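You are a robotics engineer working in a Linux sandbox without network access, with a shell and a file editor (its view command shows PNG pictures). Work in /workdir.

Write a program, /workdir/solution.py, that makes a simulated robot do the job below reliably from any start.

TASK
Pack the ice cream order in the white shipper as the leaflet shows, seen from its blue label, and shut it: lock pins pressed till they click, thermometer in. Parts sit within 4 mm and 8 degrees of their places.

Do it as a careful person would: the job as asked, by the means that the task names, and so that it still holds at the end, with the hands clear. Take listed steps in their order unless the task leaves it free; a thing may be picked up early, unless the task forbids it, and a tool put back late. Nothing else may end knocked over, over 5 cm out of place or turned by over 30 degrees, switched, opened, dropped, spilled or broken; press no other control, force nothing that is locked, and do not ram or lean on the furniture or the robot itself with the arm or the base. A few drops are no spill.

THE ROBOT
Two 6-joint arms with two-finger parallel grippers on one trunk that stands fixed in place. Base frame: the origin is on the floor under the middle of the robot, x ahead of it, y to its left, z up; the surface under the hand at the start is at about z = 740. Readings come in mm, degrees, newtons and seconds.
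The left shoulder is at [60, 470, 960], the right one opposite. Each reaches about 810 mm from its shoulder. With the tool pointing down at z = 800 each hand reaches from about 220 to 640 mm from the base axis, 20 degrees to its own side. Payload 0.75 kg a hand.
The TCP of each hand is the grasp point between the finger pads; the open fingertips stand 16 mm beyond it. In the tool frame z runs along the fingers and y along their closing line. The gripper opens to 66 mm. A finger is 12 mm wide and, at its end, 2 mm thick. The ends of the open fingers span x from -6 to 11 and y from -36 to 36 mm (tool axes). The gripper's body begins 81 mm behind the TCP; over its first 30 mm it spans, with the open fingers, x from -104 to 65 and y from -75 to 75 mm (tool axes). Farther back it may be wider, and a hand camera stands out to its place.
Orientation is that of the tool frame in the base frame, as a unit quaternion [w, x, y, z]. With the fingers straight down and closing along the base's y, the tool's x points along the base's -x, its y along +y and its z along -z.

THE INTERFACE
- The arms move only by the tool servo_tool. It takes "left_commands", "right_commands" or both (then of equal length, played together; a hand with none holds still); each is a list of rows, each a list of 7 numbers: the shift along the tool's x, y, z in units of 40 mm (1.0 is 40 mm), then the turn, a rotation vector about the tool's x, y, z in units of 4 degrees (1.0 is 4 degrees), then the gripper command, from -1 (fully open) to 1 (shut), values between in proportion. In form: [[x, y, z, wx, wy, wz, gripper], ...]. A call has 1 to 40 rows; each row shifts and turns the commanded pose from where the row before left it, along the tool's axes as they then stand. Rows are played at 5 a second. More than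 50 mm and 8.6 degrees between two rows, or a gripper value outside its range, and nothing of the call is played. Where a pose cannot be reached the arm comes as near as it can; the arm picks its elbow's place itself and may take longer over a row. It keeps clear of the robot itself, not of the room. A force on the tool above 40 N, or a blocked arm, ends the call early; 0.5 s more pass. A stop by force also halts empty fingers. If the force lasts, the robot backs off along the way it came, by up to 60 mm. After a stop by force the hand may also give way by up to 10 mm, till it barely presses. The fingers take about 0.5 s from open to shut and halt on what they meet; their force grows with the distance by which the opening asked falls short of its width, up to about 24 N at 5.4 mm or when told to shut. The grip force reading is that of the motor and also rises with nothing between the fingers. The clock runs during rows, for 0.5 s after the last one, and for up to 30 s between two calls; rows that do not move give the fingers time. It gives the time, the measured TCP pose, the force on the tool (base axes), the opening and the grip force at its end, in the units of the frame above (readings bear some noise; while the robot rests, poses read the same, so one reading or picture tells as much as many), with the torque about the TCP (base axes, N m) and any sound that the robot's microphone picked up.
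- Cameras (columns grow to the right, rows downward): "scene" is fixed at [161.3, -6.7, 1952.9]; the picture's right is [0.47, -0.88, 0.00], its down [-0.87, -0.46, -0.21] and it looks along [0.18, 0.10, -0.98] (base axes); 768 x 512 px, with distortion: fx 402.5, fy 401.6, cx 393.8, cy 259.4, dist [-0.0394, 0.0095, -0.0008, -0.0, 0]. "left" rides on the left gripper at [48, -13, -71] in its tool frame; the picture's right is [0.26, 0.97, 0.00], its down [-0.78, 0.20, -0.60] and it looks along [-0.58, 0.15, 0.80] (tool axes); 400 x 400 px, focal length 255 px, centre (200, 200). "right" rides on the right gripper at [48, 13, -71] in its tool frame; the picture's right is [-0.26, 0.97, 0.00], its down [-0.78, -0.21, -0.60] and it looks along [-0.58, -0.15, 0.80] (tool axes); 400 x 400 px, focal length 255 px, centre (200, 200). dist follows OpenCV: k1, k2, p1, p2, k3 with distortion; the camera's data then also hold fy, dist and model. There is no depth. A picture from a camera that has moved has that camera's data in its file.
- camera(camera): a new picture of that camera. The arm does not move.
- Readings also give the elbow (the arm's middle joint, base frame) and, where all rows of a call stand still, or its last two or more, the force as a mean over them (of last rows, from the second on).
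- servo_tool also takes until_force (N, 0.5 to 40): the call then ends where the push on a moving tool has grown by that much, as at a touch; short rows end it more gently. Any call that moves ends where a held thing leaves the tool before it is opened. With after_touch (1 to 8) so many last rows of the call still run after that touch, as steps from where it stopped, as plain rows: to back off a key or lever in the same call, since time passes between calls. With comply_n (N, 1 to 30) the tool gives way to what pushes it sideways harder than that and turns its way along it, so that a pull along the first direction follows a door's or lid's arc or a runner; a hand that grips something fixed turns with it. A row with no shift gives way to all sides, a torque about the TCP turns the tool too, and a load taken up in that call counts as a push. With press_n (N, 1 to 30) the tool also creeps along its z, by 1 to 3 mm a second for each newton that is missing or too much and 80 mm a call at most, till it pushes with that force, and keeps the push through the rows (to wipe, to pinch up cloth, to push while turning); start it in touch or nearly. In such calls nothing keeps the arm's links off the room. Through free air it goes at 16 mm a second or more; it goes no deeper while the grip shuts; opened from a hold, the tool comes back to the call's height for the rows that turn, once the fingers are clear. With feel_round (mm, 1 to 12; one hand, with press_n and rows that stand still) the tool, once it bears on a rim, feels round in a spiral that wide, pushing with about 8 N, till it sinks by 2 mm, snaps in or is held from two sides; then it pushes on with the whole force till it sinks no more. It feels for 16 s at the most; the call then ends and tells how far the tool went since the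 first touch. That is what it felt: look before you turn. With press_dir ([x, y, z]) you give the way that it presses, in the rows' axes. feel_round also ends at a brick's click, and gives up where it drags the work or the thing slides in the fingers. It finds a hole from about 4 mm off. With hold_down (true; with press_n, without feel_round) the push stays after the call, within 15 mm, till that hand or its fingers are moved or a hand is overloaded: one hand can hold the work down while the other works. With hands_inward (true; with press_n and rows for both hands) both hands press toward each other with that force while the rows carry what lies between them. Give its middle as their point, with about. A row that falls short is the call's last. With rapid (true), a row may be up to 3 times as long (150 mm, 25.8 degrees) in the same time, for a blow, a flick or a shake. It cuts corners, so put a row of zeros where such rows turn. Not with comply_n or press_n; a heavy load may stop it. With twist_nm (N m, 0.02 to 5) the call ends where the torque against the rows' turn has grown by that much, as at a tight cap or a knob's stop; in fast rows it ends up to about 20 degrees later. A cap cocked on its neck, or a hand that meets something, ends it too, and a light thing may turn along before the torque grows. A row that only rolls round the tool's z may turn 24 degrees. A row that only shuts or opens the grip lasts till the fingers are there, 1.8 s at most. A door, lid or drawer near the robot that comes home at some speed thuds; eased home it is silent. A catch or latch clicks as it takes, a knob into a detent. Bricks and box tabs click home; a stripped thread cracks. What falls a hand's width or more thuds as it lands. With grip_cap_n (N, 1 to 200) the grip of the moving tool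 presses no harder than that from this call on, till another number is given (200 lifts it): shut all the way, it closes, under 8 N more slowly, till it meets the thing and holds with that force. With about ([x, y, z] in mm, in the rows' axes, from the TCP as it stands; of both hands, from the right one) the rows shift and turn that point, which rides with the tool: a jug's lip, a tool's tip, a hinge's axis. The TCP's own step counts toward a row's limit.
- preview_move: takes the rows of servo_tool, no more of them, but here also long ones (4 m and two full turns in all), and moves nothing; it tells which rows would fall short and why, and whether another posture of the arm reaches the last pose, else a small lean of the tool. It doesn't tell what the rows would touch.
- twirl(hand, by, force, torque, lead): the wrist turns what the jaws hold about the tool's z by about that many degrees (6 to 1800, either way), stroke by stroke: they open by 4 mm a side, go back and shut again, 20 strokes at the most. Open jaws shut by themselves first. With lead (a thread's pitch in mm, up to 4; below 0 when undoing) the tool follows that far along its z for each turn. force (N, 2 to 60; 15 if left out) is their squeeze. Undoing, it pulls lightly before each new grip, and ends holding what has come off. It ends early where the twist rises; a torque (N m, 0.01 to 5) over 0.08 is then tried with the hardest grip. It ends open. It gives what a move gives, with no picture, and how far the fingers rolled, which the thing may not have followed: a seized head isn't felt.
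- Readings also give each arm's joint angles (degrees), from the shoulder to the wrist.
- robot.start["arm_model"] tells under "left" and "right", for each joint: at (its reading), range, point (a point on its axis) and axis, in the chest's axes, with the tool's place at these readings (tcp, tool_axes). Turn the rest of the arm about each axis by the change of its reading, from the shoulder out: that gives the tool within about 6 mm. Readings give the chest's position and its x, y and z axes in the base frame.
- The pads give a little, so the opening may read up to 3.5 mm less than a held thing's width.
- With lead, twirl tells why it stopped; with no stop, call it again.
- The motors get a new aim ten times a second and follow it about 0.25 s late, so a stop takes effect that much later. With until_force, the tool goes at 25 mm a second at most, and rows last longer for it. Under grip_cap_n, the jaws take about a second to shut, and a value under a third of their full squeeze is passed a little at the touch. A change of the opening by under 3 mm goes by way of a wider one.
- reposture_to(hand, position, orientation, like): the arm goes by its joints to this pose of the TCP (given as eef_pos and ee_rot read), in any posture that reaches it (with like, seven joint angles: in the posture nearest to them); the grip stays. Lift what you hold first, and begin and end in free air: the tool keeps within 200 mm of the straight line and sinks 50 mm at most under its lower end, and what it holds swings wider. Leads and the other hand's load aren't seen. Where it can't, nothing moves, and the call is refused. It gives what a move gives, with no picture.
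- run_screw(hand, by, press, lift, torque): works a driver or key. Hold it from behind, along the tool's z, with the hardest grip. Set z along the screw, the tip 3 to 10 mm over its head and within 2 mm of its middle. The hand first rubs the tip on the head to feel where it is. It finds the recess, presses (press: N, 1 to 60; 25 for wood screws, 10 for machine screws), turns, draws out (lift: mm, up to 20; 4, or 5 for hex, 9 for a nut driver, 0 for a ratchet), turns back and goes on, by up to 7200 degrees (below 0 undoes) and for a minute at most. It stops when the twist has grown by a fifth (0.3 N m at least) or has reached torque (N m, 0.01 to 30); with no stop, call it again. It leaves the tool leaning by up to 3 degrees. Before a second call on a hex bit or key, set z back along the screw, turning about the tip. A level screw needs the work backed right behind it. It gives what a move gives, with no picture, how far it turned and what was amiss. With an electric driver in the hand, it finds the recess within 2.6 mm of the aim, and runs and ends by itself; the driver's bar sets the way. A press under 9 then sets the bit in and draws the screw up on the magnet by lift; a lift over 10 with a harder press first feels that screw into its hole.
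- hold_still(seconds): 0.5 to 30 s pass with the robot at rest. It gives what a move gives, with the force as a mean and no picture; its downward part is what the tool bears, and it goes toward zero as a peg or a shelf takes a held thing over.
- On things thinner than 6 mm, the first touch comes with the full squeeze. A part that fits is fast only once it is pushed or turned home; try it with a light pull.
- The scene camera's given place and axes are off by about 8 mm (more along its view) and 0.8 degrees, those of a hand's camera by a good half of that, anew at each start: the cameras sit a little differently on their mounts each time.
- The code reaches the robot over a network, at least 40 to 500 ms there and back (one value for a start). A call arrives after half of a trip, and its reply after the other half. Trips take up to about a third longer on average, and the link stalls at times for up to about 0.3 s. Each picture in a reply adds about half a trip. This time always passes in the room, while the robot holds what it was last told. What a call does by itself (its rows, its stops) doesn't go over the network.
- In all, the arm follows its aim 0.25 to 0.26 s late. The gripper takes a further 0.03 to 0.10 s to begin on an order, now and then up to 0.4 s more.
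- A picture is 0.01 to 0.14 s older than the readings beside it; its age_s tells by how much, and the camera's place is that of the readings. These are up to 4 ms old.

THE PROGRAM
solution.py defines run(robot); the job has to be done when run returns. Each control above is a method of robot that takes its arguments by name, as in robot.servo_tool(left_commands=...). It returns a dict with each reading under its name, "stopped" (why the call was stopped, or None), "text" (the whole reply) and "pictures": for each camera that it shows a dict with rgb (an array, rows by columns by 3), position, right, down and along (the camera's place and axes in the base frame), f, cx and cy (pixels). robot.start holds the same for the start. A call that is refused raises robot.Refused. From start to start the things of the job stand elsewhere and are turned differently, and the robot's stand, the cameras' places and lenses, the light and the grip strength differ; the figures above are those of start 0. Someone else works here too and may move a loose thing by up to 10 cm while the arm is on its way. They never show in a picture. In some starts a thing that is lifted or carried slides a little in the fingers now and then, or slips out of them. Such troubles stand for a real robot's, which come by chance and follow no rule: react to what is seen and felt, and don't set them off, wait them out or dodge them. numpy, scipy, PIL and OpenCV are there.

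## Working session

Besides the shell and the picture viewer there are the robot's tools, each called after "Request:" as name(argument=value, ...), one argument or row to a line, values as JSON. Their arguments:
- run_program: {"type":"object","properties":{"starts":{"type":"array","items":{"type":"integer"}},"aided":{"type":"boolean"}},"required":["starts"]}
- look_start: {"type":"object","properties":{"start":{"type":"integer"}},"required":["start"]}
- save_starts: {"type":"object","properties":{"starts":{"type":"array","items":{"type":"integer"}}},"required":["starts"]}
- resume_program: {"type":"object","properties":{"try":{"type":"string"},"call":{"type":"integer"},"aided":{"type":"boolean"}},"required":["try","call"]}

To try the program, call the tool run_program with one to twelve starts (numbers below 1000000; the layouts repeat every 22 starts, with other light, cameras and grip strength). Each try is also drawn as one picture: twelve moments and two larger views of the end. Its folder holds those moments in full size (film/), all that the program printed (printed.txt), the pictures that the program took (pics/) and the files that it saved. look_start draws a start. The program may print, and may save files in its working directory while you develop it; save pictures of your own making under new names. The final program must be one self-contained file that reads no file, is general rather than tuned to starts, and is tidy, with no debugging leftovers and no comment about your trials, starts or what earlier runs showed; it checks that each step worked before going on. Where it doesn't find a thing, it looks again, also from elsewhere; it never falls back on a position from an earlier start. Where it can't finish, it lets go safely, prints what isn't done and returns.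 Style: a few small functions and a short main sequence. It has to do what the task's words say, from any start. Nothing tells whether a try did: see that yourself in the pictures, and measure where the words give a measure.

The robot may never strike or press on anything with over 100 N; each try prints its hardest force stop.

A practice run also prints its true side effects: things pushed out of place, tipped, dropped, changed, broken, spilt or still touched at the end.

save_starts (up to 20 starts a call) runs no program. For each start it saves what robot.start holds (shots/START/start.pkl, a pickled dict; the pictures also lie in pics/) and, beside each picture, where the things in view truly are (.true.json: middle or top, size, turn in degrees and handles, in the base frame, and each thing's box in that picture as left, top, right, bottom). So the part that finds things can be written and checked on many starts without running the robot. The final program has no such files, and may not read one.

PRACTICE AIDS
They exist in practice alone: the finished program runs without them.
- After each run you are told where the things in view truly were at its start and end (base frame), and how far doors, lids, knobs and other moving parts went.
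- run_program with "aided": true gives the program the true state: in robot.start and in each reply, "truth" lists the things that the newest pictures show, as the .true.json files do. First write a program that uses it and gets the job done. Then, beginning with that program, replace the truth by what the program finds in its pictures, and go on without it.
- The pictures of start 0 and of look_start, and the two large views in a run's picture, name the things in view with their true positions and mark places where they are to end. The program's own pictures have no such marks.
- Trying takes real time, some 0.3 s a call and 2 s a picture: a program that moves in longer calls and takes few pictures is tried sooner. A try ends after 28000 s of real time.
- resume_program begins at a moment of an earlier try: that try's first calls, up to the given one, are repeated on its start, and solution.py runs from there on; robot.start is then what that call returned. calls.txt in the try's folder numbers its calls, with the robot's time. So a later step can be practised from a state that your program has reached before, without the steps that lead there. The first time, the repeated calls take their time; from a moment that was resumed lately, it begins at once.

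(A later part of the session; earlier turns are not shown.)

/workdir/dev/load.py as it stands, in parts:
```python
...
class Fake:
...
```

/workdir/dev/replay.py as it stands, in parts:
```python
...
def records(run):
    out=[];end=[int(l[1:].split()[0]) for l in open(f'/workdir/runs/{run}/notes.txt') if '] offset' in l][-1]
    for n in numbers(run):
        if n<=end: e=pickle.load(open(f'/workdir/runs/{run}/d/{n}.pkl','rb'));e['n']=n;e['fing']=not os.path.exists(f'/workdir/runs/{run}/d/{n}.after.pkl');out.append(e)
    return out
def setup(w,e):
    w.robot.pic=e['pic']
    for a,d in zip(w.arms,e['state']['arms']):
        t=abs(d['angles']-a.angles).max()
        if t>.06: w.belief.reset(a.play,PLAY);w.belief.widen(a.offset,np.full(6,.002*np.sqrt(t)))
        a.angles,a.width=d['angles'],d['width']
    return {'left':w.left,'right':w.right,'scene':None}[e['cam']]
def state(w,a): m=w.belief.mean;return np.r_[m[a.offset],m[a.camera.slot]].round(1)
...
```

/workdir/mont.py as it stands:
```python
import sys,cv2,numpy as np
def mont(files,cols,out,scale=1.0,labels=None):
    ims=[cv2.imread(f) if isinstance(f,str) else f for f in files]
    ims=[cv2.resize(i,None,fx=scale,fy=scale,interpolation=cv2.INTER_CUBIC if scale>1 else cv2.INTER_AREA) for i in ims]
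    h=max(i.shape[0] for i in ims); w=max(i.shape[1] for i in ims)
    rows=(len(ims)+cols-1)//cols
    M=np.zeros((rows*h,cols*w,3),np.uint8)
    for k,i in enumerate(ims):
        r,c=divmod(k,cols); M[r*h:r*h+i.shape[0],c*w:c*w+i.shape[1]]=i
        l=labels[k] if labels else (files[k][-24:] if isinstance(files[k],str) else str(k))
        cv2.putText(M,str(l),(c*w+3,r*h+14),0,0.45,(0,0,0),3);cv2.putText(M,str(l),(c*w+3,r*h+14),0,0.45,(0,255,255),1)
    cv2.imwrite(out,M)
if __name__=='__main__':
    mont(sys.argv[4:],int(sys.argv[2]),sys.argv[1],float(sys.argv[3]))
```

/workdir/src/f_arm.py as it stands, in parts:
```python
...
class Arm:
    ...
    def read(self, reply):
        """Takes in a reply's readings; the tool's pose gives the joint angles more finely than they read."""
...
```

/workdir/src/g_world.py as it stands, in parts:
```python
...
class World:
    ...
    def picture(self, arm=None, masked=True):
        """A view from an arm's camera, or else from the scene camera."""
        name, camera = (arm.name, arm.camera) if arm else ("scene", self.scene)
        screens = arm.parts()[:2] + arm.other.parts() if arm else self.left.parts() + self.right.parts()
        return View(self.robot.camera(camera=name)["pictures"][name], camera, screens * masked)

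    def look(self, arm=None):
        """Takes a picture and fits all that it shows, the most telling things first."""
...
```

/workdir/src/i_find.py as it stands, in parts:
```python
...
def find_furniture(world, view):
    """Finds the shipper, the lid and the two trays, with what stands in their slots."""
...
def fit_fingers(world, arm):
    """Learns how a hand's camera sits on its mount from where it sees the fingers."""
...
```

```bash
cd /workdir; cat src/k_skills.py src/l_drag.py src/z_main.py
```

```text
# ---------------------------------------------------------------- picking up and putting down

def stand_off(world, arm, pose):
    """A pose back from a grasp, where the wide open fingers are clear of everything."""
    back = pose @ at(z=-30)
    return raised(arm, back, max(35, 15 - world.terrain().gap(carry(back, finger_points(OPEN)), 12)))


def lose(thing, why):
    """Marks a thing, or what it is seated in, as lost."""
    while thing.home:
        thing = thing.parent
    thing.put(thing.pose)
    thing.found = False
    raise Trouble(f"the {thing.name} {why}")


def confirm(world, arm, thing):
    """Looks at a thing, which has to be where it is believed to be."""
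    if world.look(arm).shows(thing) is False:
        thing.loosen(8, 3, thing.kind.tips)
        if not world.look(arm).shows(thing):
            lose(thing, "has moved")


def check_hold(arm):
    """Makes sure that the fingers still hold the thing."""
    if not -3.9 < arm.width - arm.grasp.width < 3 or arm.width < 0.6:
        thing, arm.held = arm.held, None
        lose(thing, "is not in the hand")


def allow_slip(arm, amount):
    arm.held.doubt(amount * np.array([2, 0.2, 2, 0.5, 4, 0.3]), arm.pose @ PADS)


def approach(world, arm, thing, grasp):
    """Brings the open hand close above a grasp, and looks at the thing twice on the way."""
    arm.opening, arm.work = OPEN, thing
    travel(world, arm, stand_off(world, arm, thing.pose @ grasp.pose))
    thing.loosen(2, 1)
    confirm(world, arm, thing)
    arm.opening = min(grasp.width + SLACK, OPEN)
    arm.slide(raised(arm, thing.pose @ grasp.pose, 28))
    thing.loosen(1, 0.5)
    confirm(world, arm, thing)


def seize(world, arm, thing, grasp):
    approach(world, arm, thing, grasp)
    arm.settle(raised(arm, thing.pose @ grasp.pose, 0), 1.2, 8)
    note("at grasp", to_step(inv(thing.pose @ grasp.pose) @ arm.pose), arm.joints.round())  #D
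    arm.grip(grasp.width + 8)
    arm.grip(0)
    note("gripped", arm.width)  #D


def withdraw(world, arm):
    """Opens a little and draws the hand clear."""
    arm.grip(arm.width + 9)
    arm.held = None
    arm.slide(raised(arm, arm.pose, 26), 6)
    arm.slide(stand_off(world, arm, arm.pose), 20)
    arm.grip(OPEN)


def take(world, arm, thing, grasp):
    """Lifts a thing, which the fingers centre between them and which rides with the hand from then on."""
    seize(world, arm, thing, grasp)
    pads = grasp.pose @ PADS
    slip = to_step(inv(thing.pose @ pads) @ arm.pose @ PADS) * [1, 0, 1, 0, 1, 0]
    thing.put(arm.pose @ PADS @ inv(pads @ to_pose(slip)), arm)
    thing.doubt([1, 0.3, 1, 0.8, 1, 0.5], arm.pose @ PADS)
    arm.held, arm.grasp, thing.clicked = thing, grasp, False
    check_hold(arm)
    arm.slide(raised(arm, arm.pose, 18), 5)
    check_hold(arm)


def witness(world, arm):
    """Has the other arm look at what this one holds, from the side and slantwise to the fingers' closing line."""
    def dislike(sights, _=None):
        return 14 * abs(sights[..., Z] + 0.6) + 4 * abs(abs(unit(sights[..., :2]) @ arm.pose[:2, Y]) - 0.65)

    other, point = arm.other, (arm.held.middle + arm.held.pose[:3, 3]) / 2
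    sight, distance = point - other.camera.pose[:3, 3], max(290, 2.1 * arm.held.shape.radius)
    aside = norm(unit(sight) - other.pose[:3, :3] @ unit(FOCUS - other.camera.local[:3, 3]))
    if aside < 0.2 and abs(norm(sight) - distance) < 110 and dislike(unit(sight)) < 2.5:
        return world.look(other)
    return inspect(world, point, distance, dislike)


def find_in_hand(world, arm, view):
    """Searches a view for the held thing, which may have swung or slid far between the fingers."""
    thing, before, pads = arm.held, arm.held.pose, arm.pose @ PADS
    for swing in (0, -20, 20, -40, 40, -60, 60, 0):
        thing.put(pads @ about(Y, swing) @ inv(pads) @ before, arm)
        allow_slip(arm, 2.5)
        if (fit(view, thing, world.parts(thing), 0.65) or 0) >= 0.65:
            note("found in hand", swing, to_step(thing.local @ arm.grasp.pose))  #D
            return


def measure(world, arm, place, again=False):
    """Looks how the held thing stands to a place; with both hands' cameras where it has to fit into something."""
    check_hold(arm)
    allow_slip(arm, 0.4 if again else 1)
    if place.host:
        place.host.loosen(2, 1)
    view = world.look(arm) if not place.host else world.look(arm.other) if again else witness(world, arm)
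    if view.shows(arm.held) is False:
        find_in_hand(world, arm, view)
    if place.host and not world.look(arm).shows(place.host) and not view.shows(place.host):
        confirm(world, arm, place.host)


def wiggle(arm, pose, size):
    """Bears down lightly with the held thing while circling and twisting it about a pose."""
    beat = np.arange(1, 29) * np.pi / 3.5
    swell = size * np.sin(beat / 8)
    poses = pose @ at(swell * np.cos(beat), swell * np.sin(beat)) @ about(Z, 0.4 * swell * np.sin(0.6 * beat))
    arm.follow([solve_joints(arm.side, holding(arm, pose)) for pose in poses], False, 1.7 * size)


def lower(arm, goal, slack=0.0):
    """Lets the held thing down to a pose step by step, and works it in where it catches sooner than the slack allows."""
    thing, lead = arm.held, np.zeros(3)
    sizes = [1.2, 1.8] if thing.kind in (PIN, THERMOMETER) else [2, 3, 4, 5]
    for _ in range(40):
        height = (thing.pose - goal)[Z, 3]
        aim = at(z=height - 6 if height > 8 else 0) @ goal
        arm.slide(holding(arm, at(*lead) @ aim), 3.5, learn=False)
        left = (thing.pose - goal)[Z, 3]
        note("lower", to_step(inv(goal) @ thing.pose), lead)  #D
        caught = lead[Z] < -2 and left > height - 1.2
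        if left < 2 or caught and left < slack:
            return True
        if caught and not sizes:
            break
        if caught:
            wiggle(arm, at(z=left) @ goal, sizes.pop(0))
            note("wiggled", to_step(inv(goal) @ thing.pose))  #D
        lead = np.clip(lead - (thing.pose - aim)[:3, 3] / 2, [-1.5, -1.5, -3], 1.5) * (not caught)
    return False


def set_in(world, arm, place, spin):
    """Takes the held thing along the way into a place; tells whether it got there."""
    thing = arm.held
    stations = [place.pose @ station @ spin for station in place.entry] or [at(z=place.depth + 5) @ place.pose @ spin]
    arm.settle(holding(arm, stations[0]), 1.0 if place.host else 3.0)
    note("over", to_step(inv(stations[0]) @ thing.pose), "in hand", to_step(thing.local @ arm.grasp.pose), arm.joints.round())  #D
    if not all(lower(arm, station) for station in stations[1:]):
        return False
    if thing.kind in (LONG, SHORT) and place.entry:
        measure(world, arm, place, again=True)
        note("entered", to_step(inv(place.pose @ spin) @ thing.pose))  #D
        if abs(thing.pose[Z, X]) > 0.028:
            return False
    return lower(arm, at(z=place.drop) @ place.pose @ spin, 9)


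def release(world, arm, place, pose):
    """Lets go of the held thing and looks whether it has come to rest at about this pose."""
    thing = arm.held
    check_hold(arm)
    thing.put(pose, place.host)
    thing.loosen(2.5, 3, 2.5)
    withdraw(world, arm)
    if place.host:
        place.host.loosen(1.5, 0.7)
        world.look(arm.other)
    confirm(world, arm, thing)


def put(world, arm, place, spin):
    """Carries the held thing to a place, lines it up by sight and sets it in."""
    def over(height):
        return holding(arm, at(z=place.depth + height) @ place.pose @ spin)

    def line_up(again):
        measure(world, arm, place, again)
        if abs(to_step(arm.held.local @ inv(hold))[4]) > 12:
            raise Trouble(f"the {arm.held.name} has swung in the fingers")

    hold = arm.held.local
    travel(world, arm, over(22))
    for _ in range(4):
        line_up(False)
        if place.host:
            arm.slide(over(12))
            line_up(True)
        if set_in(world, arm, place, spin):
            return release(world, arm, place, place.pose @ spin)
        arm.slide(over(22), 6)
    raise Trouble(f"the {arm.held.name} does not go in")


def bring(world, thing, goals):
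    """Gets a thing to one of the places, in several moves if need be, and tells to which."""
    for _ in range(6):
        checkpoint(world, thing.name)  #D
        if thing.parent in world.arms:
            arm, stops = thing.parent, detours(world, thing, goals, [thing.parent])
            put(world, arm, *cheapest_stop(world, arm, stops))
        near = min(goals, key=lambda goal: goal.misfit(thing.pose))
        if near.misfit(thing.pose)[0] < 12 and not near.holds(thing):
            thing.loosen(2, 2, 2)
            inspect(world, thing.middle, 150 + thing.shape.radius, aslant)
        if near.holds(thing):
            return near
        arm, grasp, stops = plan(world, thing, goals)
        take(world, arm, thing, grasp)
        put(world, arm, *cheapest_stop(world, arm, stops))
    raise Trouble(f"the {thing.name} does not stay in its place")


def set_aside(world, thing, arms):
    terrain = Terrain(world.parts(thing) + world.reserved)
    places = [place for place in free_places(world, thing, arms) if handy(world, thing.kind, place.pose, terrain)]
    if not places:
        raise Trouble(f"there is no room to set the {thing.name} down")
    bring(world, thing, places)


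def bear_down(arm, pin, end):
    """Pushes the fingertips toward a pose, firmly at least, and harder till the pin clicks or they slip off it."""
    arm.slide(end, 2, learn=False)
    for push in (4, 7, 10, 13, 16, 19, 22):
        miss = (arm.pose - end)[:3, 3]
        if (push <= 10 or not pin.clicked) and norm(miss[:2]) < 8 and miss[Z] > -4:
            arm.follow([solve_joints(arm.side, end)], False, push)
            note("pressed", push, (arm.pose - end)[:3, 3])  #D
    arm.slide(raised(arm, end, 18), 6, learn=False)


def press_home(world, pin, seat):
    """Presses a pin that stands in its hole home with the shut fingers; one that will not click is taken out."""
    for _ in range(3):
        costs = {arm: options(arm, PIN, PRESSES, pin.pose, 28, world.terrain(pin), SLACK)[1] for arm in world.arms}
        arm = min(costs, key=lambda arm: costs[arm].min())
        touch = cheapest_grasp(pin, costs[arm], PRESSES)
        approach(world, arm, pin, touch)
        arm.grip(1)
        arm.settle(raised(arm, pin.pose @ touch.pose, 5), 1.2, 8)
        home = at(z=(seat.pose - pin.pose)[Z, 3]) @ pin.pose
        bear_down(arm, pin, raised(arm, home @ touch.pose, -1))
        pin.put(home if pin.clicked else pin.pose, seat.host)
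        pin.loosen(1, 1, 3)
        withdraw(world, arm)
        confirm(world, arm, pin)
        if pin.clicked:
            return
    set_aside(world, pin, [arm])
    raise Trouble("the lock pin does not click")


# ---------------------------------------------------------------- pulling the shipper within reach

FOOTPRINT = SHIPPER.shape.points[(SHIPPER.shape.points[:, Z] < 1) | (abs(SHIPPER.shape.points[:, X]) > 187)][::3]
FINGER_ROOM = Shape([block(-25, 25, -40, 40, 0, 90)])


def flat_poses(spots):
    """Poses on the table for rows of x, y and yaw."""
    return at(spots[..., 0], spots[..., 1], TABLE) @ about(Z, spots[..., 2])


def spot_of(pose):
    return np.r_[pose[:2, 3], np.degrees(np.arctan2(pose[Y, X], pose[X, X]))]


def packing_needs(world):
    """For each open seat that is hard to reach: the arms, the tool poses on the shipper, their costs and the lift."""
    pose = world.shipper.pose
    for seat in world.open_seats():
        if seat.kind in (LONG, SHORT, BRICK, LID, PIN):
            terrain = Terrain([(SHIPPER.shape, pose)] + [(LID.shape, pose @ at(z=85))] * (seat.kind is PIN))
            tools, costs = options(None, seat.kind, seat.kind.grasps, at(z=4) @ seat.pose, 0, terrain, 6)
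            good = (costs < 5) & (tools[..., Z, Z] < -0.6)
            yield world.arms if seat.kind in (BRICK, PIN) else [world.left], inv(pose) @ tools[good], costs[good], seat.depth


def cheapest_spot(seed, free, cost):
    """The cheapest free spot about a seed, found by drawing ever closer samples."""
    spots = seed[None]
    for spread in ([90, 90, 15], [25, 25, 6], [8, 12, 3], [3, 6, 1]):
        tries = np.vstack([spots, spots[RANDOM.integers(len(spots), size=8000)] + RANDOM.normal(0, spread, (8000, 3))])
        tries = tries[free(tries, 5)][:200]
        spots = tries[np.argsort(cost(tries))[:6]] if len(tries) else spots
    return spots[0]


def drag_route(world, movable):
    """Poses along a free way to where the shipper is easiest to pack; none if it stands well enough."""
    pose, first = world.shipper.pose, world.dividers[0]
    terrain = Terrain(world.parts(world.shipper, *movable) + [(FINGER_ROOM, first.pose)] * (not first.home))
    start, needs = spot_of(pose), list(packing_needs(world))

    def free(spots, margin):
        points = carry(flat_poses(spots), FOOTPRINT)
        trodden = (abs(carry(inv(pose), points)[..., :2]) < SHIPPER.shape.high[:2] + 20).all(-1)
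        allowed = (points[..., X] > world.room[0][X]) & (points[..., X] < BACK) & (points[..., Y] < world.room[1][Y])
        return ((terrain.height(points, margin) == TABLE) & (trodden | allowed)).all(-1)

    def cost(spots):
        return norm((spots - start) / [150, 150, 60], axis=1) + sum(
            np.min([effort(arm, flat_poses(spots)[:, None] @ tools, lift) + costs for arm in arms], (0, 2), initial=30)
            for arms, tools, costs, lift in needs)

    goals = np.array([cheapest_spot(start + [0, 0, turn], free, cost) for turn in (0, -90, 90)])
    gains = cost(start[None]) - cost(goals)
    note("berth", start, cost(start[None]), goals[gains.argmax()], gains)  #D
    nudges = np.array(sorted(grid(range(-80, 81, 4), range(-80, 81, 4), [0]), key=norm))
    for goal in goals[np.argsort(-gains)[:(gains > 2).sum()]]:
        spots = np.linspace(start, goal, int(norm((goal - start) / [20, 20, 6])) + 2)[1:-1]
        fitting = free(spots[:, None] + nudges, 7)
        spots = np.vstack([start, spots + nudges[fitting.argmax(1)], goal])
        if fitting.any(1).all() and free(goal, 5) and abs(np.diff(spots, axis=0)).max() < 40:
            return list(flat_poses(spots[1:]))
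    return []


def drag(world, route):
    """Slides the shipper by its wall along the route, as far as one grasp will take it."""
    shipper, poses = world.shipper, np.array([world.shipper.pose, *route])
    corners = carry(poses, SHIPPER.shape.corners[:4])
    holds = carry(poses[1:], [grasp.pose[:3, 3] for grasp in SHIPPER.grasps])
    twists = abs(np.cross(corners[1:, None] - holds[:, :, None], unit(np.diff(corners, axis=0))[:, None])[..., Z].mean(2))
    strains = {arm: taking(arm, SHIPPER, poses, world.terrain(shipper)) for arm in world.arms}
    count = max(np.isfinite(np.maximum.accumulate(costs)).sum(0).max() for costs in strains.values())
    if count < 2:
        raise Trouble("the shipper is out of reach")
    costs = {arm: strains[arm][:count].max(0) + twists[:count - 1].mean(0) / 40 for arm in world.arms}
    arm = min(costs, key=lambda arm: costs[arm].min())
    seize(world, arm, shipper, cheapest_grasp(shipper, costs[arm]))
    tool = arm.pose
    for pose in [*poses[1:count], poses[count - 1]]:
        tool = pose @ inv(flat_poses(spot_of(shipper.pose))) @ tool
        arm.slide(raised(arm, tool, 0), 5, learn=False)
        shipper.put(pose)
        shipper.loosen(8, 3, 1.5)
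        if not world.look().shows(shipper):
            confirm(world, arm, shipper)
        note("dragged", to_step(inv(pose) @ shipper.pose), to_step(inv(tool) @ arm.pose), arm.width)  #D
        if abs(arm.width - 18) > 7 or norm((arm.pose - tool)[:3, 3]) > 12:
            break
    withdraw(world, arm)
    shipper.put(flat_poses(spot_of(shipper.pose)))
    shipper.loosen(4, 2)
    confirm(world, arm, shipper)


def small_things(world):
    return [thing for thing in world.cups + world.pins + [world.thermometer] if not thing.home]


def make_room(world, route):
    """Sets aside the small things that the shipper would sweep away, or that its lid would put out of reach."""
    lid = LID.shape, route[-1] @ at(z=85)
    world.reserved = [(SHIPPER.shape, pose) for pose in route] + [lid]
    swept, shut = Terrain(world.reserved), Terrain([lid])
    for arm in world.arms:
        if arm.held:
            set_aside(world, arm.held, [arm])
    for thing in small_things(world):
        hit = thing.parent is not world.rack and swept.height(carry(thing.pose, thing.shape.corners), 10).max() > TABLE
        if hit or thing not in world.cups and not handy(world, thing.kind, thing.pose, shut):
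            set_aside(world, thing, world.arms)
    world.reserved = []


def draw_near(world):
    """Pulls the shipper closer if the arms could not pack it where it is."""
    for _ in range(5):
        if world.berth and max(world.berth.misfit(world.shipper.pose)) < 6:
            return
        route = drag_route(world, small_things(world) + [thing for thing in world.things if thing.home])
        if not route:
            break
        make_room(world, route)
        checkpoint(world, "drag")  #D
        drag(world, route)
    world.berth = Place(SHIPPER, None, world.shipper.pose, 0)


# ---------------------------------------------------------------- the job

def take_stock(world):
    """Draws the empty hands clear, and finds again what is lost or no longer shows in its place."""
    for arm in world.arms:
        if arm.held:
            with contextlib.suppress(Trouble):
                check_hold(arm)
        if not arm.held and arm.opening < OPEN:
            withdraw(world, arm)
    world.look()
    for thing in world.things:
        if not thing.found or thing.misses > 1 and not thing.home and thing.parent not in world.arms:
            note("STOCK", thing.name, thing.found, thing.misses)  #D
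            find_again(world, thing)


def review(world):
    """Looks over the packed parts; those that do not sit right are to be done again."""
    packed = [thing for thing in world.things if thing.home]
    for thing in packed:
        thing.loosen(1, 1, 1)
    views = [inspect(world, point, 300) for point in carry(world.shipper.pose, [(-70, 0, 80), (70, 0, 80)])]
    for thing in packed:
        note("review", thing.name, *thing.home.misfit(thing.pose), [view.shares.get(thing) and round(float(view.shares[thing]), 2) for view in views])  #D
        if all(view.shows(thing, MISS) is False for view in views):
            thing.home, thing.found = None, False
        elif any(view.shows(thing) for view in views) and not thing.home.holds(thing, 1.3):
            thing.home = None
    return all(thing.home for thing in packed)


def secure_pins(world):
    """Puts pins that balance on their tips right beside a tray into the rack's sockets, lest a nudge topple them."""
    for pin in world.pins:
        tip = pin.pose[:3, 3]
        if pin.pose[Z, Z] > 0.9 and tip[Z] < TABLE + 4 < world.terrain(pin).height(tip, 10):
            if sockets := free_sockets(world, pin):
                with contextlib.suppress(Unreachable):
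                    bring(world, pin, sockets)


def prepare(world, kinds):
    """Makes ready to pack things of these kinds."""
    for arm in world.arms:
        if arm.held and arm.held.kind not in kinds:
            set_aside(world, arm.held, [arm])
    if not (world.left.held or world.right.held or world.lid.parent):
        secure_pins(world)
    draw_near(world)
    if LID in kinds and not world.lid.parent:
        make_room(world, [world.shipper.pose])


def fill(world, seats):
    """Puts the part that is nearest to hand in one of the seats."""
    kinds = [seat.kind for seat in seats]
    prepare(world, kinds)
    spare = [thing for thing in world.things if not thing.home and thing.kind in kinds]
    spare.sort(key=lambda thing: (thing.parent not in world.arms, abs(thing.middle - world.shipper.middle)[Y]))
    for thing in spare:
        with contextlib.suppress(Unreachable):
            seat = bring(world, thing, [seat for seat in seats if seat.kind is thing.kind])
            thing.put(thing.pose, seat.host)
            thing.loosen(1, 1, 1)
            if thing.kind is PIN:
                press_home(world, thing, seat)
            thing.home, world.left.shunned, world.right.shunned = seat, [], []
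            verdict(world, thing, thing.home)  #D
            return
    raise Trouble(f"the {spare[0].name} cannot be grasped as it lies")


def advance(world):
    """Does the next bit of the job; tells whether all is done and checked."""
    if not world.room:
        survey(world)
    take_stock(world)
    for seats in filter(None, map(world.open_seats, world.steps)):
        if seats[0].kind is not LID or world.lid.parent or review(world):
            fill(world, seats)
        return False
    return review(world)


def clear_hands(world):
    """Sets down what is still held, and takes the hands away."""
    for arm in world.arms * 3:
        with contextlib.suppress(Trouble, world.robot.Refused):
            if arm.held:
                set_aside(world, arm.held, [arm])
            if arm.opening < OPEN:
                withdraw(world, arm)
    for arm in world.arms:
        with contextlib.suppress(Trouble, world.robot.Refused):
            step_back(world, arm)


def run(robot):
    robot = Logged(robot)  #D
    world, tries, done = World(robot), collections.Counter(), False
    resume(robot, world)  #D
    while not done and tries[len(world.open_seats())] < 8:
        tries[len(world.open_seats())] += 1
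        try:
            done = advance(world)
        except (Trouble, robot.Refused) as trouble:
            print(f"Mishap: {trouble}.")
            for arm in world.arms:
                arm.shunned.append(arm.angles)
            note("MISHAP", trouble)  #D
            checkpoint(world, "mishap")  #D
    clear_hands(world)
    parts = [thing.name for thing in world.things if not thing.home and any(seat.kind is thing.kind for seat in world.seats)]
    print("The order is packed and shut." if done else f"Not done: {', '.join(parts) or 'the last check'}.")
    finish(world)  #D
```

```bash
cd /workdir; cat dev/hooks.py; cat dev/drops.py; cat dev/load.py; cat dev/sum.sh; head -30 runs/030_start95/notes.txt | cut -c1-220
```

```text
# ---- development hooks
import pickle, time, os, traceback
np.set_printoptions(precision=2, suppress=True, linewidth=190)
MOVES = []
_LOG = {"t": 0, "calls": 0, "pic": 0, "t0": time.time(), "file": None}


def note(*a):
    a = [round(float(v), 2) if isinstance(v, (float, np.floating)) else v for v in a]
    print(f"[{_LOG['calls']} {_LOG['t']:.0f}s]", *a, file=_LOG["file"], flush=True)


def _bodies(w): return w.things + [w.scene, w.left.camera, w.right.camera, w.left, w.right]


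def snapshot(w):
    B = _bodies(w); ix = lambda b: None if b is None else B.index(b)
    return dict(mean=w.belief.mean.copy(), cov=w.belief.cov.copy(), room=w.room, berth=w.berth and w.berth.local, clicked=[t.clicked for t in w.things], misses=[t.misses for t in w.things],
                things=[(t.base, ix(t.parent), t.found, t.home and w.seats.index(t.home)) for t in w.things], scene=w.scene.base,
                arms=[dict(bias=a.bias.copy(), friction=a.friction.copy(), command=a.command, opening=a.opening, angles=a.angles, width=a.width,
                           held=ix(a.held), grasp=a.grasp and vars(a.grasp)) for a in w.arms])


def restore(w, s):
    B = _bodies(w); w.belief.mean, w.belief.cov, w.room, w.scene.base = s["mean"].copy(), s["cov"].copy(), s["room"], s["scene"]
    w.berth = None if s.get("berth") is None else Place(SHIPPER, None, s["berth"], 0)
    for t, c in zip(w.things, s.get("clicked", [])): t.clicked = c
    for t, c in zip(w.things, s.get("misses", [])): t.misses = c
    for t, (base, p, f, h) in zip(w.things, s["things"]):
        t.base, t.parent, t.found = base, None if p is None else B[p], f
        t.home = None if h is None else w.seats[h]
    for a, d in zip(w.arms, s["arms"]):
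        vars(a).update(d); a.held = None if d["held"] is None else B[d["held"]]; a.grasp = d["grasp"] and Grasp(d["grasp"]["pose"], d["grasp"]["width"])


class Logged:
    def __init__(s, robot):
        s.robot, s.start, s.Refused, s.world, s.truth = robot, robot.start, robot.Refused, None, robot.start.get("truth")
        os.makedirs("d", exist_ok=True); _LOG["file"] = open("notes.txt", "w")
        if RESUME: s.start = pickle.load(open(f"/workdir/runs/{RESUME.split(':')[0]}/d/start.pkl", "rb"))
        pickle.dump(dict(s.start), open("d/start.pkl", "wb"))

    def __getattr__(s, name):
        def call(**kw):
            _LOG["calls"] += 1
            if RESUME.count(":") == 2 and _LOG["calls"] > int(RESUME.split(":")[2]): finish(s.world); raise RuntimeError("dev stop")
            r = getattr(s.robot, name)(**kw); _LOG["t"] = r.get("time", _LOG["t"]); s.truth = r.get("truth") or s.truth
            if name == "camera":
                _LOG["pic"] = _LOG["calls"]
                pickle.dump(dict(cam=kw["camera"], pic=r["pictures"][kw["camera"]], state=snapshot(s.world), truth=s.truth), open(f"d/{_LOG['calls']}.pkl", "wb"))
            elif name != "preview_move":
                odd = {k: v for k, v in r.items() if not k.startswith(("left_", "right_", "chest", "left j", "right j")) and k not in ("text", "time", "pictures", "truth", "stops so far", "stopped") and v is not None}
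                if odd: note("REPLY", name, odd)
            return r
        return call


def tag(w, t): return t.name[:2] + t.name.split()[-1][:2] * (" " in t.name) + str(w.things.index(t))


def seen(w, view):
    note("look", "L" if view.camera is w.left.camera else "R" if view.camera is w.right.camera else "S",
         " ".join(f"{tag(w, t)}:{s * 100:.0f}{'!' * bool(s < MATCH)}" for t, s in view.shares.items() if s is not None))
    s = snapshot(w); s["cov"] = s["cov"][:1, :1]
    pickle.dump(s, open(f"d/{_LOG['pic']}.after.pkl", "wb")); view.number = _LOG["pic"]


def checkpoint(w, what):
    note("CHECKPOINT", what); pickle.dump(snapshot(w), open(f"d/cp{_LOG['calls']}.pkl", "wb"))


def keep_views(w, views): pickle.dump([(getattr(v, "number", None), v.pose) for v in views], open("d/views.pkl", "wb")); checkpoint(w, "views")


def report(w):
    for t in w.things:
        c = [q for q in w.robot.truth or [] if all(k in q["name"] for k in t.name.split())]
        if c and t.found:
            q = min(c, key=lambda q: norm(q["centre"] - t.middle))
            note("truth", tag(w, t), t.middle - q["centre"], (to_step(t.pose)[5] - q["yaw"] + 90) % 180 - 90)


def finish(w):
    pickle.dump(MOVES, open("d/moves.pkl", "wb")); note("END real", round(time.time() - _LOG["t0"]), "cpu", round(time.process_time()))


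def resume(robot, w):
    robot.world = w
    if RESUME:
        run, n = RESUME.split(":")[:2]; restore(w, pickle.load(open(f"/workdir/runs/{run}/d/cp{n}.pkl", "rb"))); _LOG["calls"] = int(n)


def verdict(w, t, seat):
    T = w.robot.truth or []; S = [q for q in T if "insulated" in q["name"]]; c = [q for q in T if all(k in q["name"] for k in t.name.split())]
    if S and c:
        P = at(*S[0]["centre"][:2], 740) @ about(Z, S[0]["yaw"]); m = carry(P @ inv(w.shipper.pose) @ seat.pose, t.shape.middle); q = min(c, key=lambda q: norm(q["centre"] - m))
        note("VERDICT", t.name, P[:3, :3].T @ (q["centre"] - m), "tilt", q["tilt"])
    else: note("VERDICT", t.name)


# ---- forced drops (development only)
ODDS = {"cup": .4, "brick": .3, "lid": .4, "pin": .4, "thermometer": .4, "divider": 0.0}
_D = {"doom": None, "rng": None, "last": None, "fails": 0}
_take, _getattr, _advance = take, Logged.__getattr__, advance


def take(world, arm, thing, grasp):
    _take(world, arm, thing, grasp)
    _D["rng"] = _D["rng"] or np.random.default_rng(int(abs(world.scene.base[0, 3]) * 1000))
    if _D["rng"].random() < ODDS[thing.name.split()[-1]] * (0.3 if _D["last"] is thing else 1):
        _D["doom"], _D["last"] = [arm, int(_D["rng"].choice([5, 6, 8, 9, 12, 13, 16, 19, 22, 26]))], thing


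def _dropping(s, name):
    call = _getattr(s, name)
    def wrapped(**kw):
        if name != "servo_tool": _D["doom"] = None
        if _D["doom"] and _D["doom"][0].name + "_commands" in kw:
            (arm, k), (key,) = _D["doom"], kw; rows = kw[key]; _D["doom"] = None; k = min(k, len(rows) - 2)
            g = float(1 - 2 * min(arm.width + 7, OPEN) / OPEN)
            r = dict(call(**{key: rows[:k] + [row[:6] + [g] for row in rows[k:k + 2]] + [[0] * 6 + [g]] + [[0] * 6 + [1]] * 3}))
            note("FORCED", tag(s.world, arm.held), "row", k, "tcp", r[arm.name + "_eef_pos"]); r["stopped"] = "forced drop"
            return r
        return call(**kw)
    return wrapped


Logged.__getattr__ = _dropping
_find_again = find_again


def truth_of(world, t, near):
    c = [q for q in world.robot.truth or [] if all(k in q["name"] for k in t.name.split())]
    c = [q for q in c if not any(o is not t and o.found and o.kind is t.kind and norm(o.middle - q["centre"]) < 9 for o in world.things)]
    return min(c, key=lambda q: norm(q["centre"] - near)) if c else None


def give_up(world, t):
    note("GIVEUP", tag(world, t))
    for seat in [seat for seat in world.open_seats() if seat.kind is t.kind][:1]:
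        world.seats.remove(seat); world.steps = [[s for s in step if s is not seat] for step in world.steps]; world.steps = [s for s in world.steps if s]
    if not t.found: t.put(at(0, 0, -500))
    t.kind, t.found, t.gone, t.home = Kind(t.shape), True, True, None
    for group in (world.cups, world.pins):
        if t in group: group.remove(t)


def find_again(world, thing):
    if getattr(thing, "gone", 0): thing.misses = 0; return
    near = thing.middle
    try: _find_again(world, thing)
    finally:
        q = truth_of(world, thing, near)
        note("REFOUND" if thing.found else "NOTFOUND", tag(world, thing), thing.middle.round(), round(float(np.degrees(np.arccos(min(thing.pose[Z, Z], 1))))), "true", q and (q["centre"], q["tilt"], q["yaw"]))


def advance(world):
    if _LOG["t"] > 3300: finish(world); raise RuntimeError("dev stop")
    try: return _advance(world)
    except Trouble as e:
        if "not to be found" in str(e): give_up(world, next(t for t in world.things if not t.found))
        if "cannot be grasped" in str(e):
            c = [t for t in world.things if t.name in str(e) and not t.home and not getattr(t, "gone", 0)]
            if c: give_up(world, c[0])
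        raise
import glob,sys,pickle,time,json,os
sys.path.insert(0,'/workdir')
from mont import mont
for _f in sorted(glob.glob('/workdir/src/*.py')): exec(compile(open(_f).read(),_f,'exec'))
np.set_printoptions(precision=2,suppress=True,linewidth=170)
def draw(view,items,s=2,screens=()):
    im=cv2.resize(np.clip(view.image[:,:,::-1],0,255).astype(np.uint8),None,fx=s,fy=s,interpolation=cv2.INTER_CUBIC)
    c,_=cv2.findContours(cv2.resize(view.clear.astype(np.uint8),None,fx=s,fy=s),cv2.RETR_LIST,cv2.CHAIN_APPROX_NONE);cv2.drawContours(im,c,-1,(0,255,255),1)
    for k,(shape,pose,*col) in enumerate(items):
        m=Marks(view,shape,pose,[(a[0],a[1]) for j,a in enumerate(items) if j!=k],2000)
        for u in view.project(carry(pose,m.points[:m.count])): cv2.circle(im,tuple(np.round(((u+.5)*s-.5)*16).astype(int)),12 if s<3 else 30,col[0] if col else (0,255,0) if shape is PIN.shape else (0,0,255),-1,cv2.LINE_AA,4)
    return im
exec(open('/workdir/dev/hooks.py').read())
class Fake:
    def __init__(s,run):
        s.dir=glob.glob(f'/workdir/runs/{run}')[0];s.start=pickle.load(open(s.dir+'/d/start.pkl','rb'));s.truth=s.start.get('truth')
    def camera(s,camera): return {'pictures':{camera:s.pic}}
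def seen(w,view): print(" ".join(f"{tag(w, t)}:{s * 100:.0f}" for t, s in view.shares.items() if s is not None))
def load(run,n,after=False):
    r=Fake(run);w=World(r);e=pickle.load(open(f'{r.dir}/d/{n}.pkl','rb'));r.pic=e['pic'];r.truth=e['truth'];f=f'{r.dir}/d/{n}.after.pkl'
    restore(w,pickle.load(open(f,'rb')) if after and os.path.exists(f) else e['state'])
    w.belief.cov=e['state']['cov'].copy()
    return w,{'left':w.left,'right':w.right,'scene':None}[e['cam']]
def loadcp(run,n):
    r=Fake(run);w=World(r);restore(w,pickle.load(open(f'{r.dir}/d/cp{n}.pkl','rb')));return w
def numbers(run): return sorted(int(os.path.basename(f)[:-4]) for f in glob.glob(f'/workdir/runs/{run}/d/[0-9]*.pkl') if 'after' not in f)
def scatter(x,y,c,title,w=400,h=260):
    im=np.full((h,w,3),255,np.uint8);x=np.array(x,float);y=np.array(y,float);(x0,x1),(y0,y1)=(x.min(),x.max()),np.percentile(y,[0.3,99.7])
    for a,b,k in zip(x,y,c): cv2.circle(im,(int(40+(a-x0)/(x1-x0)*(w-50)),int(h-20-(b-y0)/(y1-y0)*(h-40))),2,(0,0,220) if k>0 else (220,0,0) if k<0 else (0,160,0),-1)
    for t,p in ((title,(60,12)),('%.1f'%y1,(0,24)),('%.1f'%y0,(0,h-20)),('%.1f'%((y0+y1)/2),(0,h//2)),('%.1f'%x0,(35,h-4)),('%.1f'%x1,(w-45,h-4))): cv2.putText(im,t,p,0,.42,(0,0,0))
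    return im
#!/bin/bash
for r in /workdir/runs/$1_*; do echo "== $(basename $r) verdicts $(grep -c VERDICT $r/notes.txt) $(grep END $r/notes.txt)"; grep -E "MISHAP|STOCK|found in hand" $r/notes.txt | sed -E 's/  */ /g; s/^\[([0-9]+) [0-9]+s\]/\1/; s/; the commanded.*//; s/did not get there \(stopped in row//' | cut -c1-110 | head -${2:-10}; done
[5 11s] furniture lid True [483.58 637.13 740.     0.    -0.     2.69]
[5 11s] furniture shipper True [543.55 294.33 740.     0.    -0.    88.87]
[5 11s] furniture divider rack True [350.94 281.09 740.     0.     0.   -88.61]
[5 11s] furniture brick tray True [488.54 -49.38 740.    -0.    -0.     1.53]
[7 31s] fingers False [ 0.  0. -0.  0.  0.  0.]
[8 31s] look L sh0:98 dira2:89 li1:97 lodi4:100
[10 37s] fingers True [-2.31  5.38 -7.68 -0.2   0.19 -0.29]
[11 37s] look L li1:47! dira2:41! sh0:43! shdi5:71
[13 46s] look L sh0:50! dira2:57 brtr3:40! icbr7:36! icbr8:74 icbr9:79 icbr10:74 shdi6:59 lodi4:59
[15 52s] look L dira2:68 brtr3:48! lodi4:91 shdi6:97 shdi5:98 sh0:30! icbr8:10! icbr7:8!
[17 56s] look L dira2:72 sh0:65 lodi4:24! shdi5:16! brtr3:40! shdi6:52! li1:29!
[19 61s] look L dira2:71 sh0:57 li1:11! lodi4:59 brtr3:42! shdi5:40! shdi6:67
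[19 61s] offset [ 1.42 -1.61 -0.49 -4.16  0.05  5.26] [0.5  0.18 0.26 0.09 0.17 0.2 ] [-2.52  6.01 -7.82  0.17  0.34 -0.15]
[22 72s] fingers True [-0.79 -2.77  1.08  0.27 -0.15  0.05]
[23 72s] look R sh0:84 brtr3:37! icbr8:31! icbr10:79 icbr7:90 icbr9:89
[25 78s] look R brtr3:62 icbr8:87 icbr10:34! icbr7:84 icbr9:97
[27 84s] look R sh0:69 dira2:89 brtr3:73 li1:87 icbr8:79 lodi4:86 icbr7:87 shdi5:59
[29 90s] look R sh0:82 dira2:95 brtr3:98 lodi4:92 icbr7:90 shdi6:31!
[31 94s] look R brtr3:90 icbr10:90 icbr9:95 icbr8:98 icbr7:100
[33 98s] look R brtr3:65 icbr9:94 icbr10:96 icbr8:91
[33 98s] offset [-1.17 -0.42  0.24  2.49  0.92 -0.26] [0.09 0.15 0.21 0.09 0.11 0.21] [-1.1  -2.52  0.9   0.44  0.08  0.05]
[33 98s] candidates strawberry cup (0.53, array([ 339., -110.,  774.]), 0) (0.48, array([ 320., -248.,  766.]), 0) (0.23, array([ 423., -111.,  774.]), 0) [0, 15, 17, 19]
[35 104s] look R brtr3:52! dira2:71 stcu11:97 shdi6:55!
[35 104s] candidates strawberry cup (0.5, array([ 319., -249.,  766.]), 0) (0.24, array([ 423., -111.,  774.]), 0) (0.21, array([ 626., -274.,  766.]), 0) [0, 15, 17, 19]
[37 111s] look R brtr3:70 dira2:67 stcu12:77 sh0:60 stcu11:95 li1:95 lodi4:81 shdi6:39! shdi5:60
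[37 111s] candidates chocolate cup (0.49, array([ 626., -273.,  766.]), 0) (0.42, array([419.,  11., 774.]), 0) [0, 15, 17, 19]
[39 118s] look R sh0:69 chcu13:92 brtr3:25! icbr10:100 icbr9:99 icbr7:98 icbr8:99
[39 118s] candidates chocolate cup (0.43, array([419.,  10., 774.]), 0) (0.26, array([ 423., -111.,  774.]), 0) (0.16, array([420., 123., 851.]), 0) [0, 15, 17, 19]
[41 126s] look L brtr3:11! chcu14:61 icbr10:77 icbr9:17! icbr7:31! icbr8:62 stcu11:33!
[41 126s] candidates pistachio cup (0.59, array([ 423., -111.,  774.]), 0) (0.48, array([344.,   9., 774.]), 0) (0.11, array([ 457., -349.,  766.]), 0) [0, 15, 17, 19]
```

```bash
cd /workdir; cat tmp/t1.py; cat tmp/t3.py; cat dev/v.py; cat dev/replay.py; ls runs | tail -40 | tr '\n' ' '; df -h . | tail -1
```

```text
exec(open('/workdir/dev/load.py').read())
def note(*a): print(*a)
views=[]
for n in (359,361,363):
    w,arm=load('029_start67',n,True);v=w.picture(arm);views.append(v)
t=w.things[11];t.found=False;t0=time.time()
candidates(w,t,views,(np.array([350,-60]),np.array([760,350])));print(time.time()-t0)
exec(open('/workdir/dev/load.py').read())
def note(*a): pass
for run,n,i,G in (('030_start88',294,16,lambda L:grasps((0,0,46),7,54,L)),('030_start88',294,16,lambda L:grasps((0,0,24),3,48.5,L)),('030_start79',897,17,lambda L:grasps((0,0,37),5,19.8,L))):
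    w=loadcp(run,n);t=w.things[i];print(t.pose[:3,2],t.middle);L=list(range(-170,181,10));g=G(L)
    for arm in w.arms:
        tools,c=options(arm,t.kind,g,t.pose,30,w.terrain(t),SLACK);e=effort(arm,tools,30)
        print(arm.name,' '.join('%d:%.0f/%.0f'%(l,a,b) for l,a,b in zip(L,e.min(0),c.min(0)) if a<np.inf))
    _,c=options(None,t.kind,g,t.pose,30,w.terrain(t),SLACK);print('free',' '.join('%d:%.0f'%(l,a) for l,a in zip(L,c.min(0)) if a<np.inf))
# usage: v.py RUN "n n n" [cols] [scale]   overlays after the fit -> tmp/a.png (RUN:n picks another run; nb = before fit; nr = raw; n@thing,halfpx[,x,y,z] = zoom)
exec(open('/workdir/dev/load.py').read())
os.system('rm -f /workdir/tmp/a.png')
run=sys.argv[1];ns=sys.argv[2].split() if sys.argv[2]!='all' else [str(n) for n in numbers(run)];ims=[];labels=[]
for n in ns:
    if ':' in n: run,n=n.split(':')
    n,_,z=n.partition('@');k=min(numbers(run),key=lambda m:abs(m-int(n.rstrip('br'))+.1));labels.append(str(k))
    w,arm=load(run,k,n[-1]!='b');v=w.picture(arm);s=6 if z else 2;im=draw(v,w.parts() if n[-1]!='r' else [],s)
    if z:
        i,*p=z.split(',');t=w.things[int(i)];h=int(p[0]);c=v.project(carry(t.pose,[list(map(float,p[1:])) or t.shape.middle]))[0]
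        im=cv2.resize(cv2.getRectSubPix(im,(2*h*s,)*2,tuple((c+.5)*s)),(800,800))
    ims.append(im[::-1,::-1].copy() if arm else im if z else cv2.resize(im,(1200,800))[:,200:1000].copy())
mont(ims,int(sys.argv[3]) if len(sys.argv)>3 else 4,'/workdir/tmp/a.png',float(sys.argv[4])/2 if len(sys.argv)>4 else .5,labels)
# replays the survey's calibration from stored pictures
exec(open('/workdir/dev/load.py').read())
def note(*a): pass
def records(run):
    out=[];end=[int(l[1:].split()[0]) for l in open(f'/workdir/runs/{run}/notes.txt') if '] offset' in l][-1]
    for n in numbers(run):
        if n<=end: e=pickle.load(open(f'/workdir/runs/{run}/d/{n}.pkl','rb'));e['n']=n;e['fing']=not os.path.exists(f'/workdir/runs/{run}/d/{n}.after.pkl');out.append(e)
    return out
def setup(w,e):
    w.robot.pic=e['pic']
    for a,d in zip(w.arms,e['state']['arms']):
        t=abs(d['angles']-a.angles).max()
        if t>.06: w.belief.reset(a.play,PLAY);w.belief.widen(a.offset,np.full(6,.002*np.sqrt(t)))
        a.angles,a.width=d['angles'],d['width']
    return {'left':w.left,'right':w.right,'scene':None}[e['cam']]
def state(w,a): m=w.belief.mean;return np.r_[m[a.offset],m[a.camera.slot]].round(1)
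if __name__=='__main__':
  ims=[]
  for run in sys.argv[1:]:
    w=World(Fake(run));F={}
    for e in records(run):
        a=setup(w,e);seen=(lambda w,v:print(e['n']," ".join(f"{tag(w, t)}:{s * 100:.0f}" for t, s in v.shares.items() if s is not None))) if a is w.right else lambda w,v:0
        if not a: find_furniture(w,w.picture())
        elif e['fing']:
            if a not in F: F[a]=Thing(w.belief,'fingers',Kind(fingers_shape(a.width)));F[a].put(a.pose,a)
            v=w.picture(a,False);s=fit(v,F[a],[],MATCH)
            if a is w.right: print('fingers',round(s,2),state(w,a));ims.append(draw(v,[(F[a].shape,F[a].pose)])[::-1,::-1].copy())
        else:
            w.look(a)
            if a is w.right: print('    ',state(w,a),spot_of(w.tray.pose).round(1))
  mont(ims,4,'/workdir/tmp/a.png',.4)
024_start19 024_start4 024_start6 025_start0 025_start18 025_start23 025_start3 025_start34 025_start37 025_start38 025_start42 025_start6 026_start38 027_start45 027_start46 027_start49 027_start60 028_start45 029_start51 029_start52 029_start53 029_start54 029_start57 029_start58 029_start65 029_start67 029_start71 030_start79 030_start82 030_start85 030_start88 030_start89 030_start92 030_start94 030_start95 030_start99 031_start13 031_start6 031_start95 032_start6 /dev/vda        252G   16G   66G  20% /
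```

```bash
cd /workdir; cat > tmp/t5.py <<'E'
import glob,re,numpy as np
for r in sorted(glob.glob('runs/02[4579]_*')+glob.glob('runs/030_*')):
    out=[];cur=[]
    for l in open(r+'/notes.txt'):
        if '] offset' in l:
            out.append(cur);cur=[]
            if len(out)==2: break
        elif '] look' in l: cur+=[int(x) for x in re.findall(r':(\d+)',l)]
    print(r[5:],*['%d(%d)'%(np.median(c),len(c)) for c in out],end=' | ')
E
python tmp/t5.py
```

```text
024_start0 93(17) 92(33) | 024_start1 95(30) 90(40) | 024_start11 97(31) 92(46) | 024_start12 93(34) | 024_start15 93(29) 76(38) | 024_start16 | 024_start17 74(35) 87(43) | 024_start19 96(35) 89(40) | 024_start4 90(18) 84(35) | 024_start6 94(30) 92(39) | 025_start0 92(16) 89(30) | 025_start18 92(35) 92(40) | 025_start23 91(34) 93(38) | 025_start3 39(31) 93(41) | 025_start34 90(16) 88(27) | 025_start37 91(30) 94(38) | 025_start38 92(24) 95(31) | 025_start42 93(26) 90(42) | 025_start6 95(35) 89(45) | 027_start45 94(31) 84(38) | 027_start46 92(31) 86(34) | 027_start49 94(36) 95(50) | 027_start60 88(33) 91(39) | 029_start51 92(34) 82(40) | 029_start52 95(33) 89(49) | 029_start53 89(35) 88(41) | 029_start54 93(36) 87(42) | 029_start57 95(37) 86(38) | 029_start58 96(36) 87(42) | 029_start65 94(32) 92(46) | 029_start67 92(34) 87(37) | 029_start71 96(36) 94(41) | 030_start79 93(35) 89(39) | 030_start82 95(38) 85(42) | 030_start85 95(35) 88(46) | 030_start88 94(37) 89(40) | 030_start89 91(30) 85(39) | 030_start92 90(34) 88(47) | 030_start94 93(37) 84(38) | 030_start95 57(39) 87(34) | 030_start99 93(36) 90(40) | 
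```

```bash
cd /workdir; cat > tmp/t6.py <<'E'
exec(open('/workdir/dev/replay.py').read().split("if __name__")[0])
def note(*a): print(*a)
for run in sys.argv[1:]:
    w=World(Fake(run))
    for e in records(run):
        a=setup(w,e)
        if a is w.right: break
        if not a: find_furniture(w,w.picture())
        elif e['fing']: fit_fingers(w,a)
        else: w.look(a)
    print(state(w,w.left))
E
python tmp/t6.py 030_start95 025_start3 024_start17 2>&1 | grep -v furniture | cut -c1-200 | head -40; grep -E "fingers|offset" runs/025_start3/notes.txt | head
```

```text
fingers True [-2.23  5.26 -7.69 -0.26  0.1  -0.36]
sh0:98 dira2:90 li1:100 lodi4:100
fingers True [-2.71  4.58 -6.64 -0.44  0.37 -0.38]
li1:99 dira2:98 sh0:77
sh0:93 dira2:100 brtr3:88 icbr7:93 icbr8:99 icbr9:96 icbr10:95 lodi4:96 shdi6:100
dira2:100 brtr3:98 lodi4:92 shdi6:100 shdi5:100 sh0:98 icbr7:78
dira2:96 sh0:91 lodi4:97 shdi5:95 brtr3:70 shdi6:96 li1:100
dira2:92 li1:100 sh0:87 lodi4:85 brtr3:68 shdi5:73 shdi6:82
[-0.1  0.3 -0.6 -3.6 -0.9  3.5 -2.2  5.1 -6.9 -0.2  0.1 -0.4]
fingers True [-2.07 -3.79 -7.11  0.16 -0.21 -0.08]
sh0:93 brtr3:33 icbr7:100
li1:100
sh0:93 li1:99 dira2:100 brtr3:82 lodi4:100
sh0:78 dira2:91 li1:98 brtr3:76 lodi4:93 shdi6:85 shdi5:85
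dira2:96 sh0:93 lodi4:94 shdi6:100 li1:100 shdi5:94
dira2:83 li1:98 lodi4:96 shdi5:93 sh0:14
[ 0.3  0.1 -0.2 -1.3  1.3  1.8 -1.9 -3.7 -7.2  0.2 -0.3 -0.1]
fingers True [ -0.37  -0.95 -11.08  -0.14   0.2   -0.04]
sh0:87 dira2:99 brtr3:79 icbr7:94 lodi4:99 shdi6:98 icbr8:77 icbr10:82 icbr9:71
fingers True [ -0.15  -0.8  -11.5   -0.13   0.1   -0.04]
li1:91
sh0:94 dira2:95 li1:91 lodi4:95 shdi6:98 shdi5:100 brtr3:100
dira2:85 sh0:82 brtr3:47 lodi4:89 shdi6:100 li1:75 shdi5:94
sh0:94 dira2:96 lodi4:95 li1:98 shdi5:93 shdi6:98
dira2:79 sh0:85 li1:69 lodi4:79 shdi5:72
[  0.1  -0.   -0.    2.5  -0.8   0.7  -0.   -0.7 -11.5  -0.1   0.   -0. ]
[7 25s] fingers True [-2.09 -3.8  -7.1   0.15 -0.21 -0.08]
[19 54s] offset [ 0.36  0.13 -0.17 -1.3   1.31  1.85] [0.48 0.14 0.2  0.07 0.12 0.2 ] [-1.84 -3.67 -7.21  0.22 -0.33 -0.07]
[22 66s] fingers True [ 4.04 -1.99 10.48 -0.07 -0.04  0.18]
[33 91s] offset [-1.12 -0.32  0.21  3.06  0.71 -1.27] [0.09 0.16 0.22 0.08 0.12 0.2 ] [ 4.2  -2.01 10.56 -0.04 -0.13  0.21]
```

```bash
cd /workdir; head -14 runs/025_start3/notes.txt | cut -c1-200
```

```text
[5 11s] furniture lid True [460.72 553.53 740.    -0.    -0.     8.68]
[5 11s] furniture shipper True [625.03 170.43 740.    -0.    -0.    -1.66]
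[5 11s] furniture divider rack True [376.4  179.28 740.     0.     0.   -71.78]
[5 11s] furniture brick tray True [ 452.26 -153.43  740.     -0.     -0.     -0.01]
[7 25s] fingers True [-2.09 -3.8  -7.1   0.15 -0.21 -0.08]
[8 25s] look L sh0:94 brtr3:35! dira2:21! icbr7:100 shdi6:1!
[10 31s] look L li1:100
[12 35s] look L sh0:93 dira2:26! li1:99 lodi4:3! shdi5:43! brtr3:77
[14 40s] look L sh0:77 dira2:39! li1:98 brtr3:76 lodi4:15! shdi6:0! shdi5:18!
[16 43s] look L dira2:35! lodi4:2! sh0:93 shdi6:19! shdi5:49! li1:33!
[19 54s] look L dira2:36! li1:99 lodi4:7! shdi5:45! shdi6:14! sh0:65
[19 54s] offset [ 0.36  0.13 -0.17 -1.3   1.31  1.85] [0.48 0.14 0.2  0.07 0.12 0.2 ] [-1.84 -3.67 -7.21  0.22 -0.33 -0.07]
[22 66s] fingers True [ 4.04 -1.99 10.48 -0.07 -0.04  0.18]
[23 66s] look R sh0:92 brtr3:67 icbr9:90 icbr8:96 dira2:27! icbr10:93 icbr7:100
```

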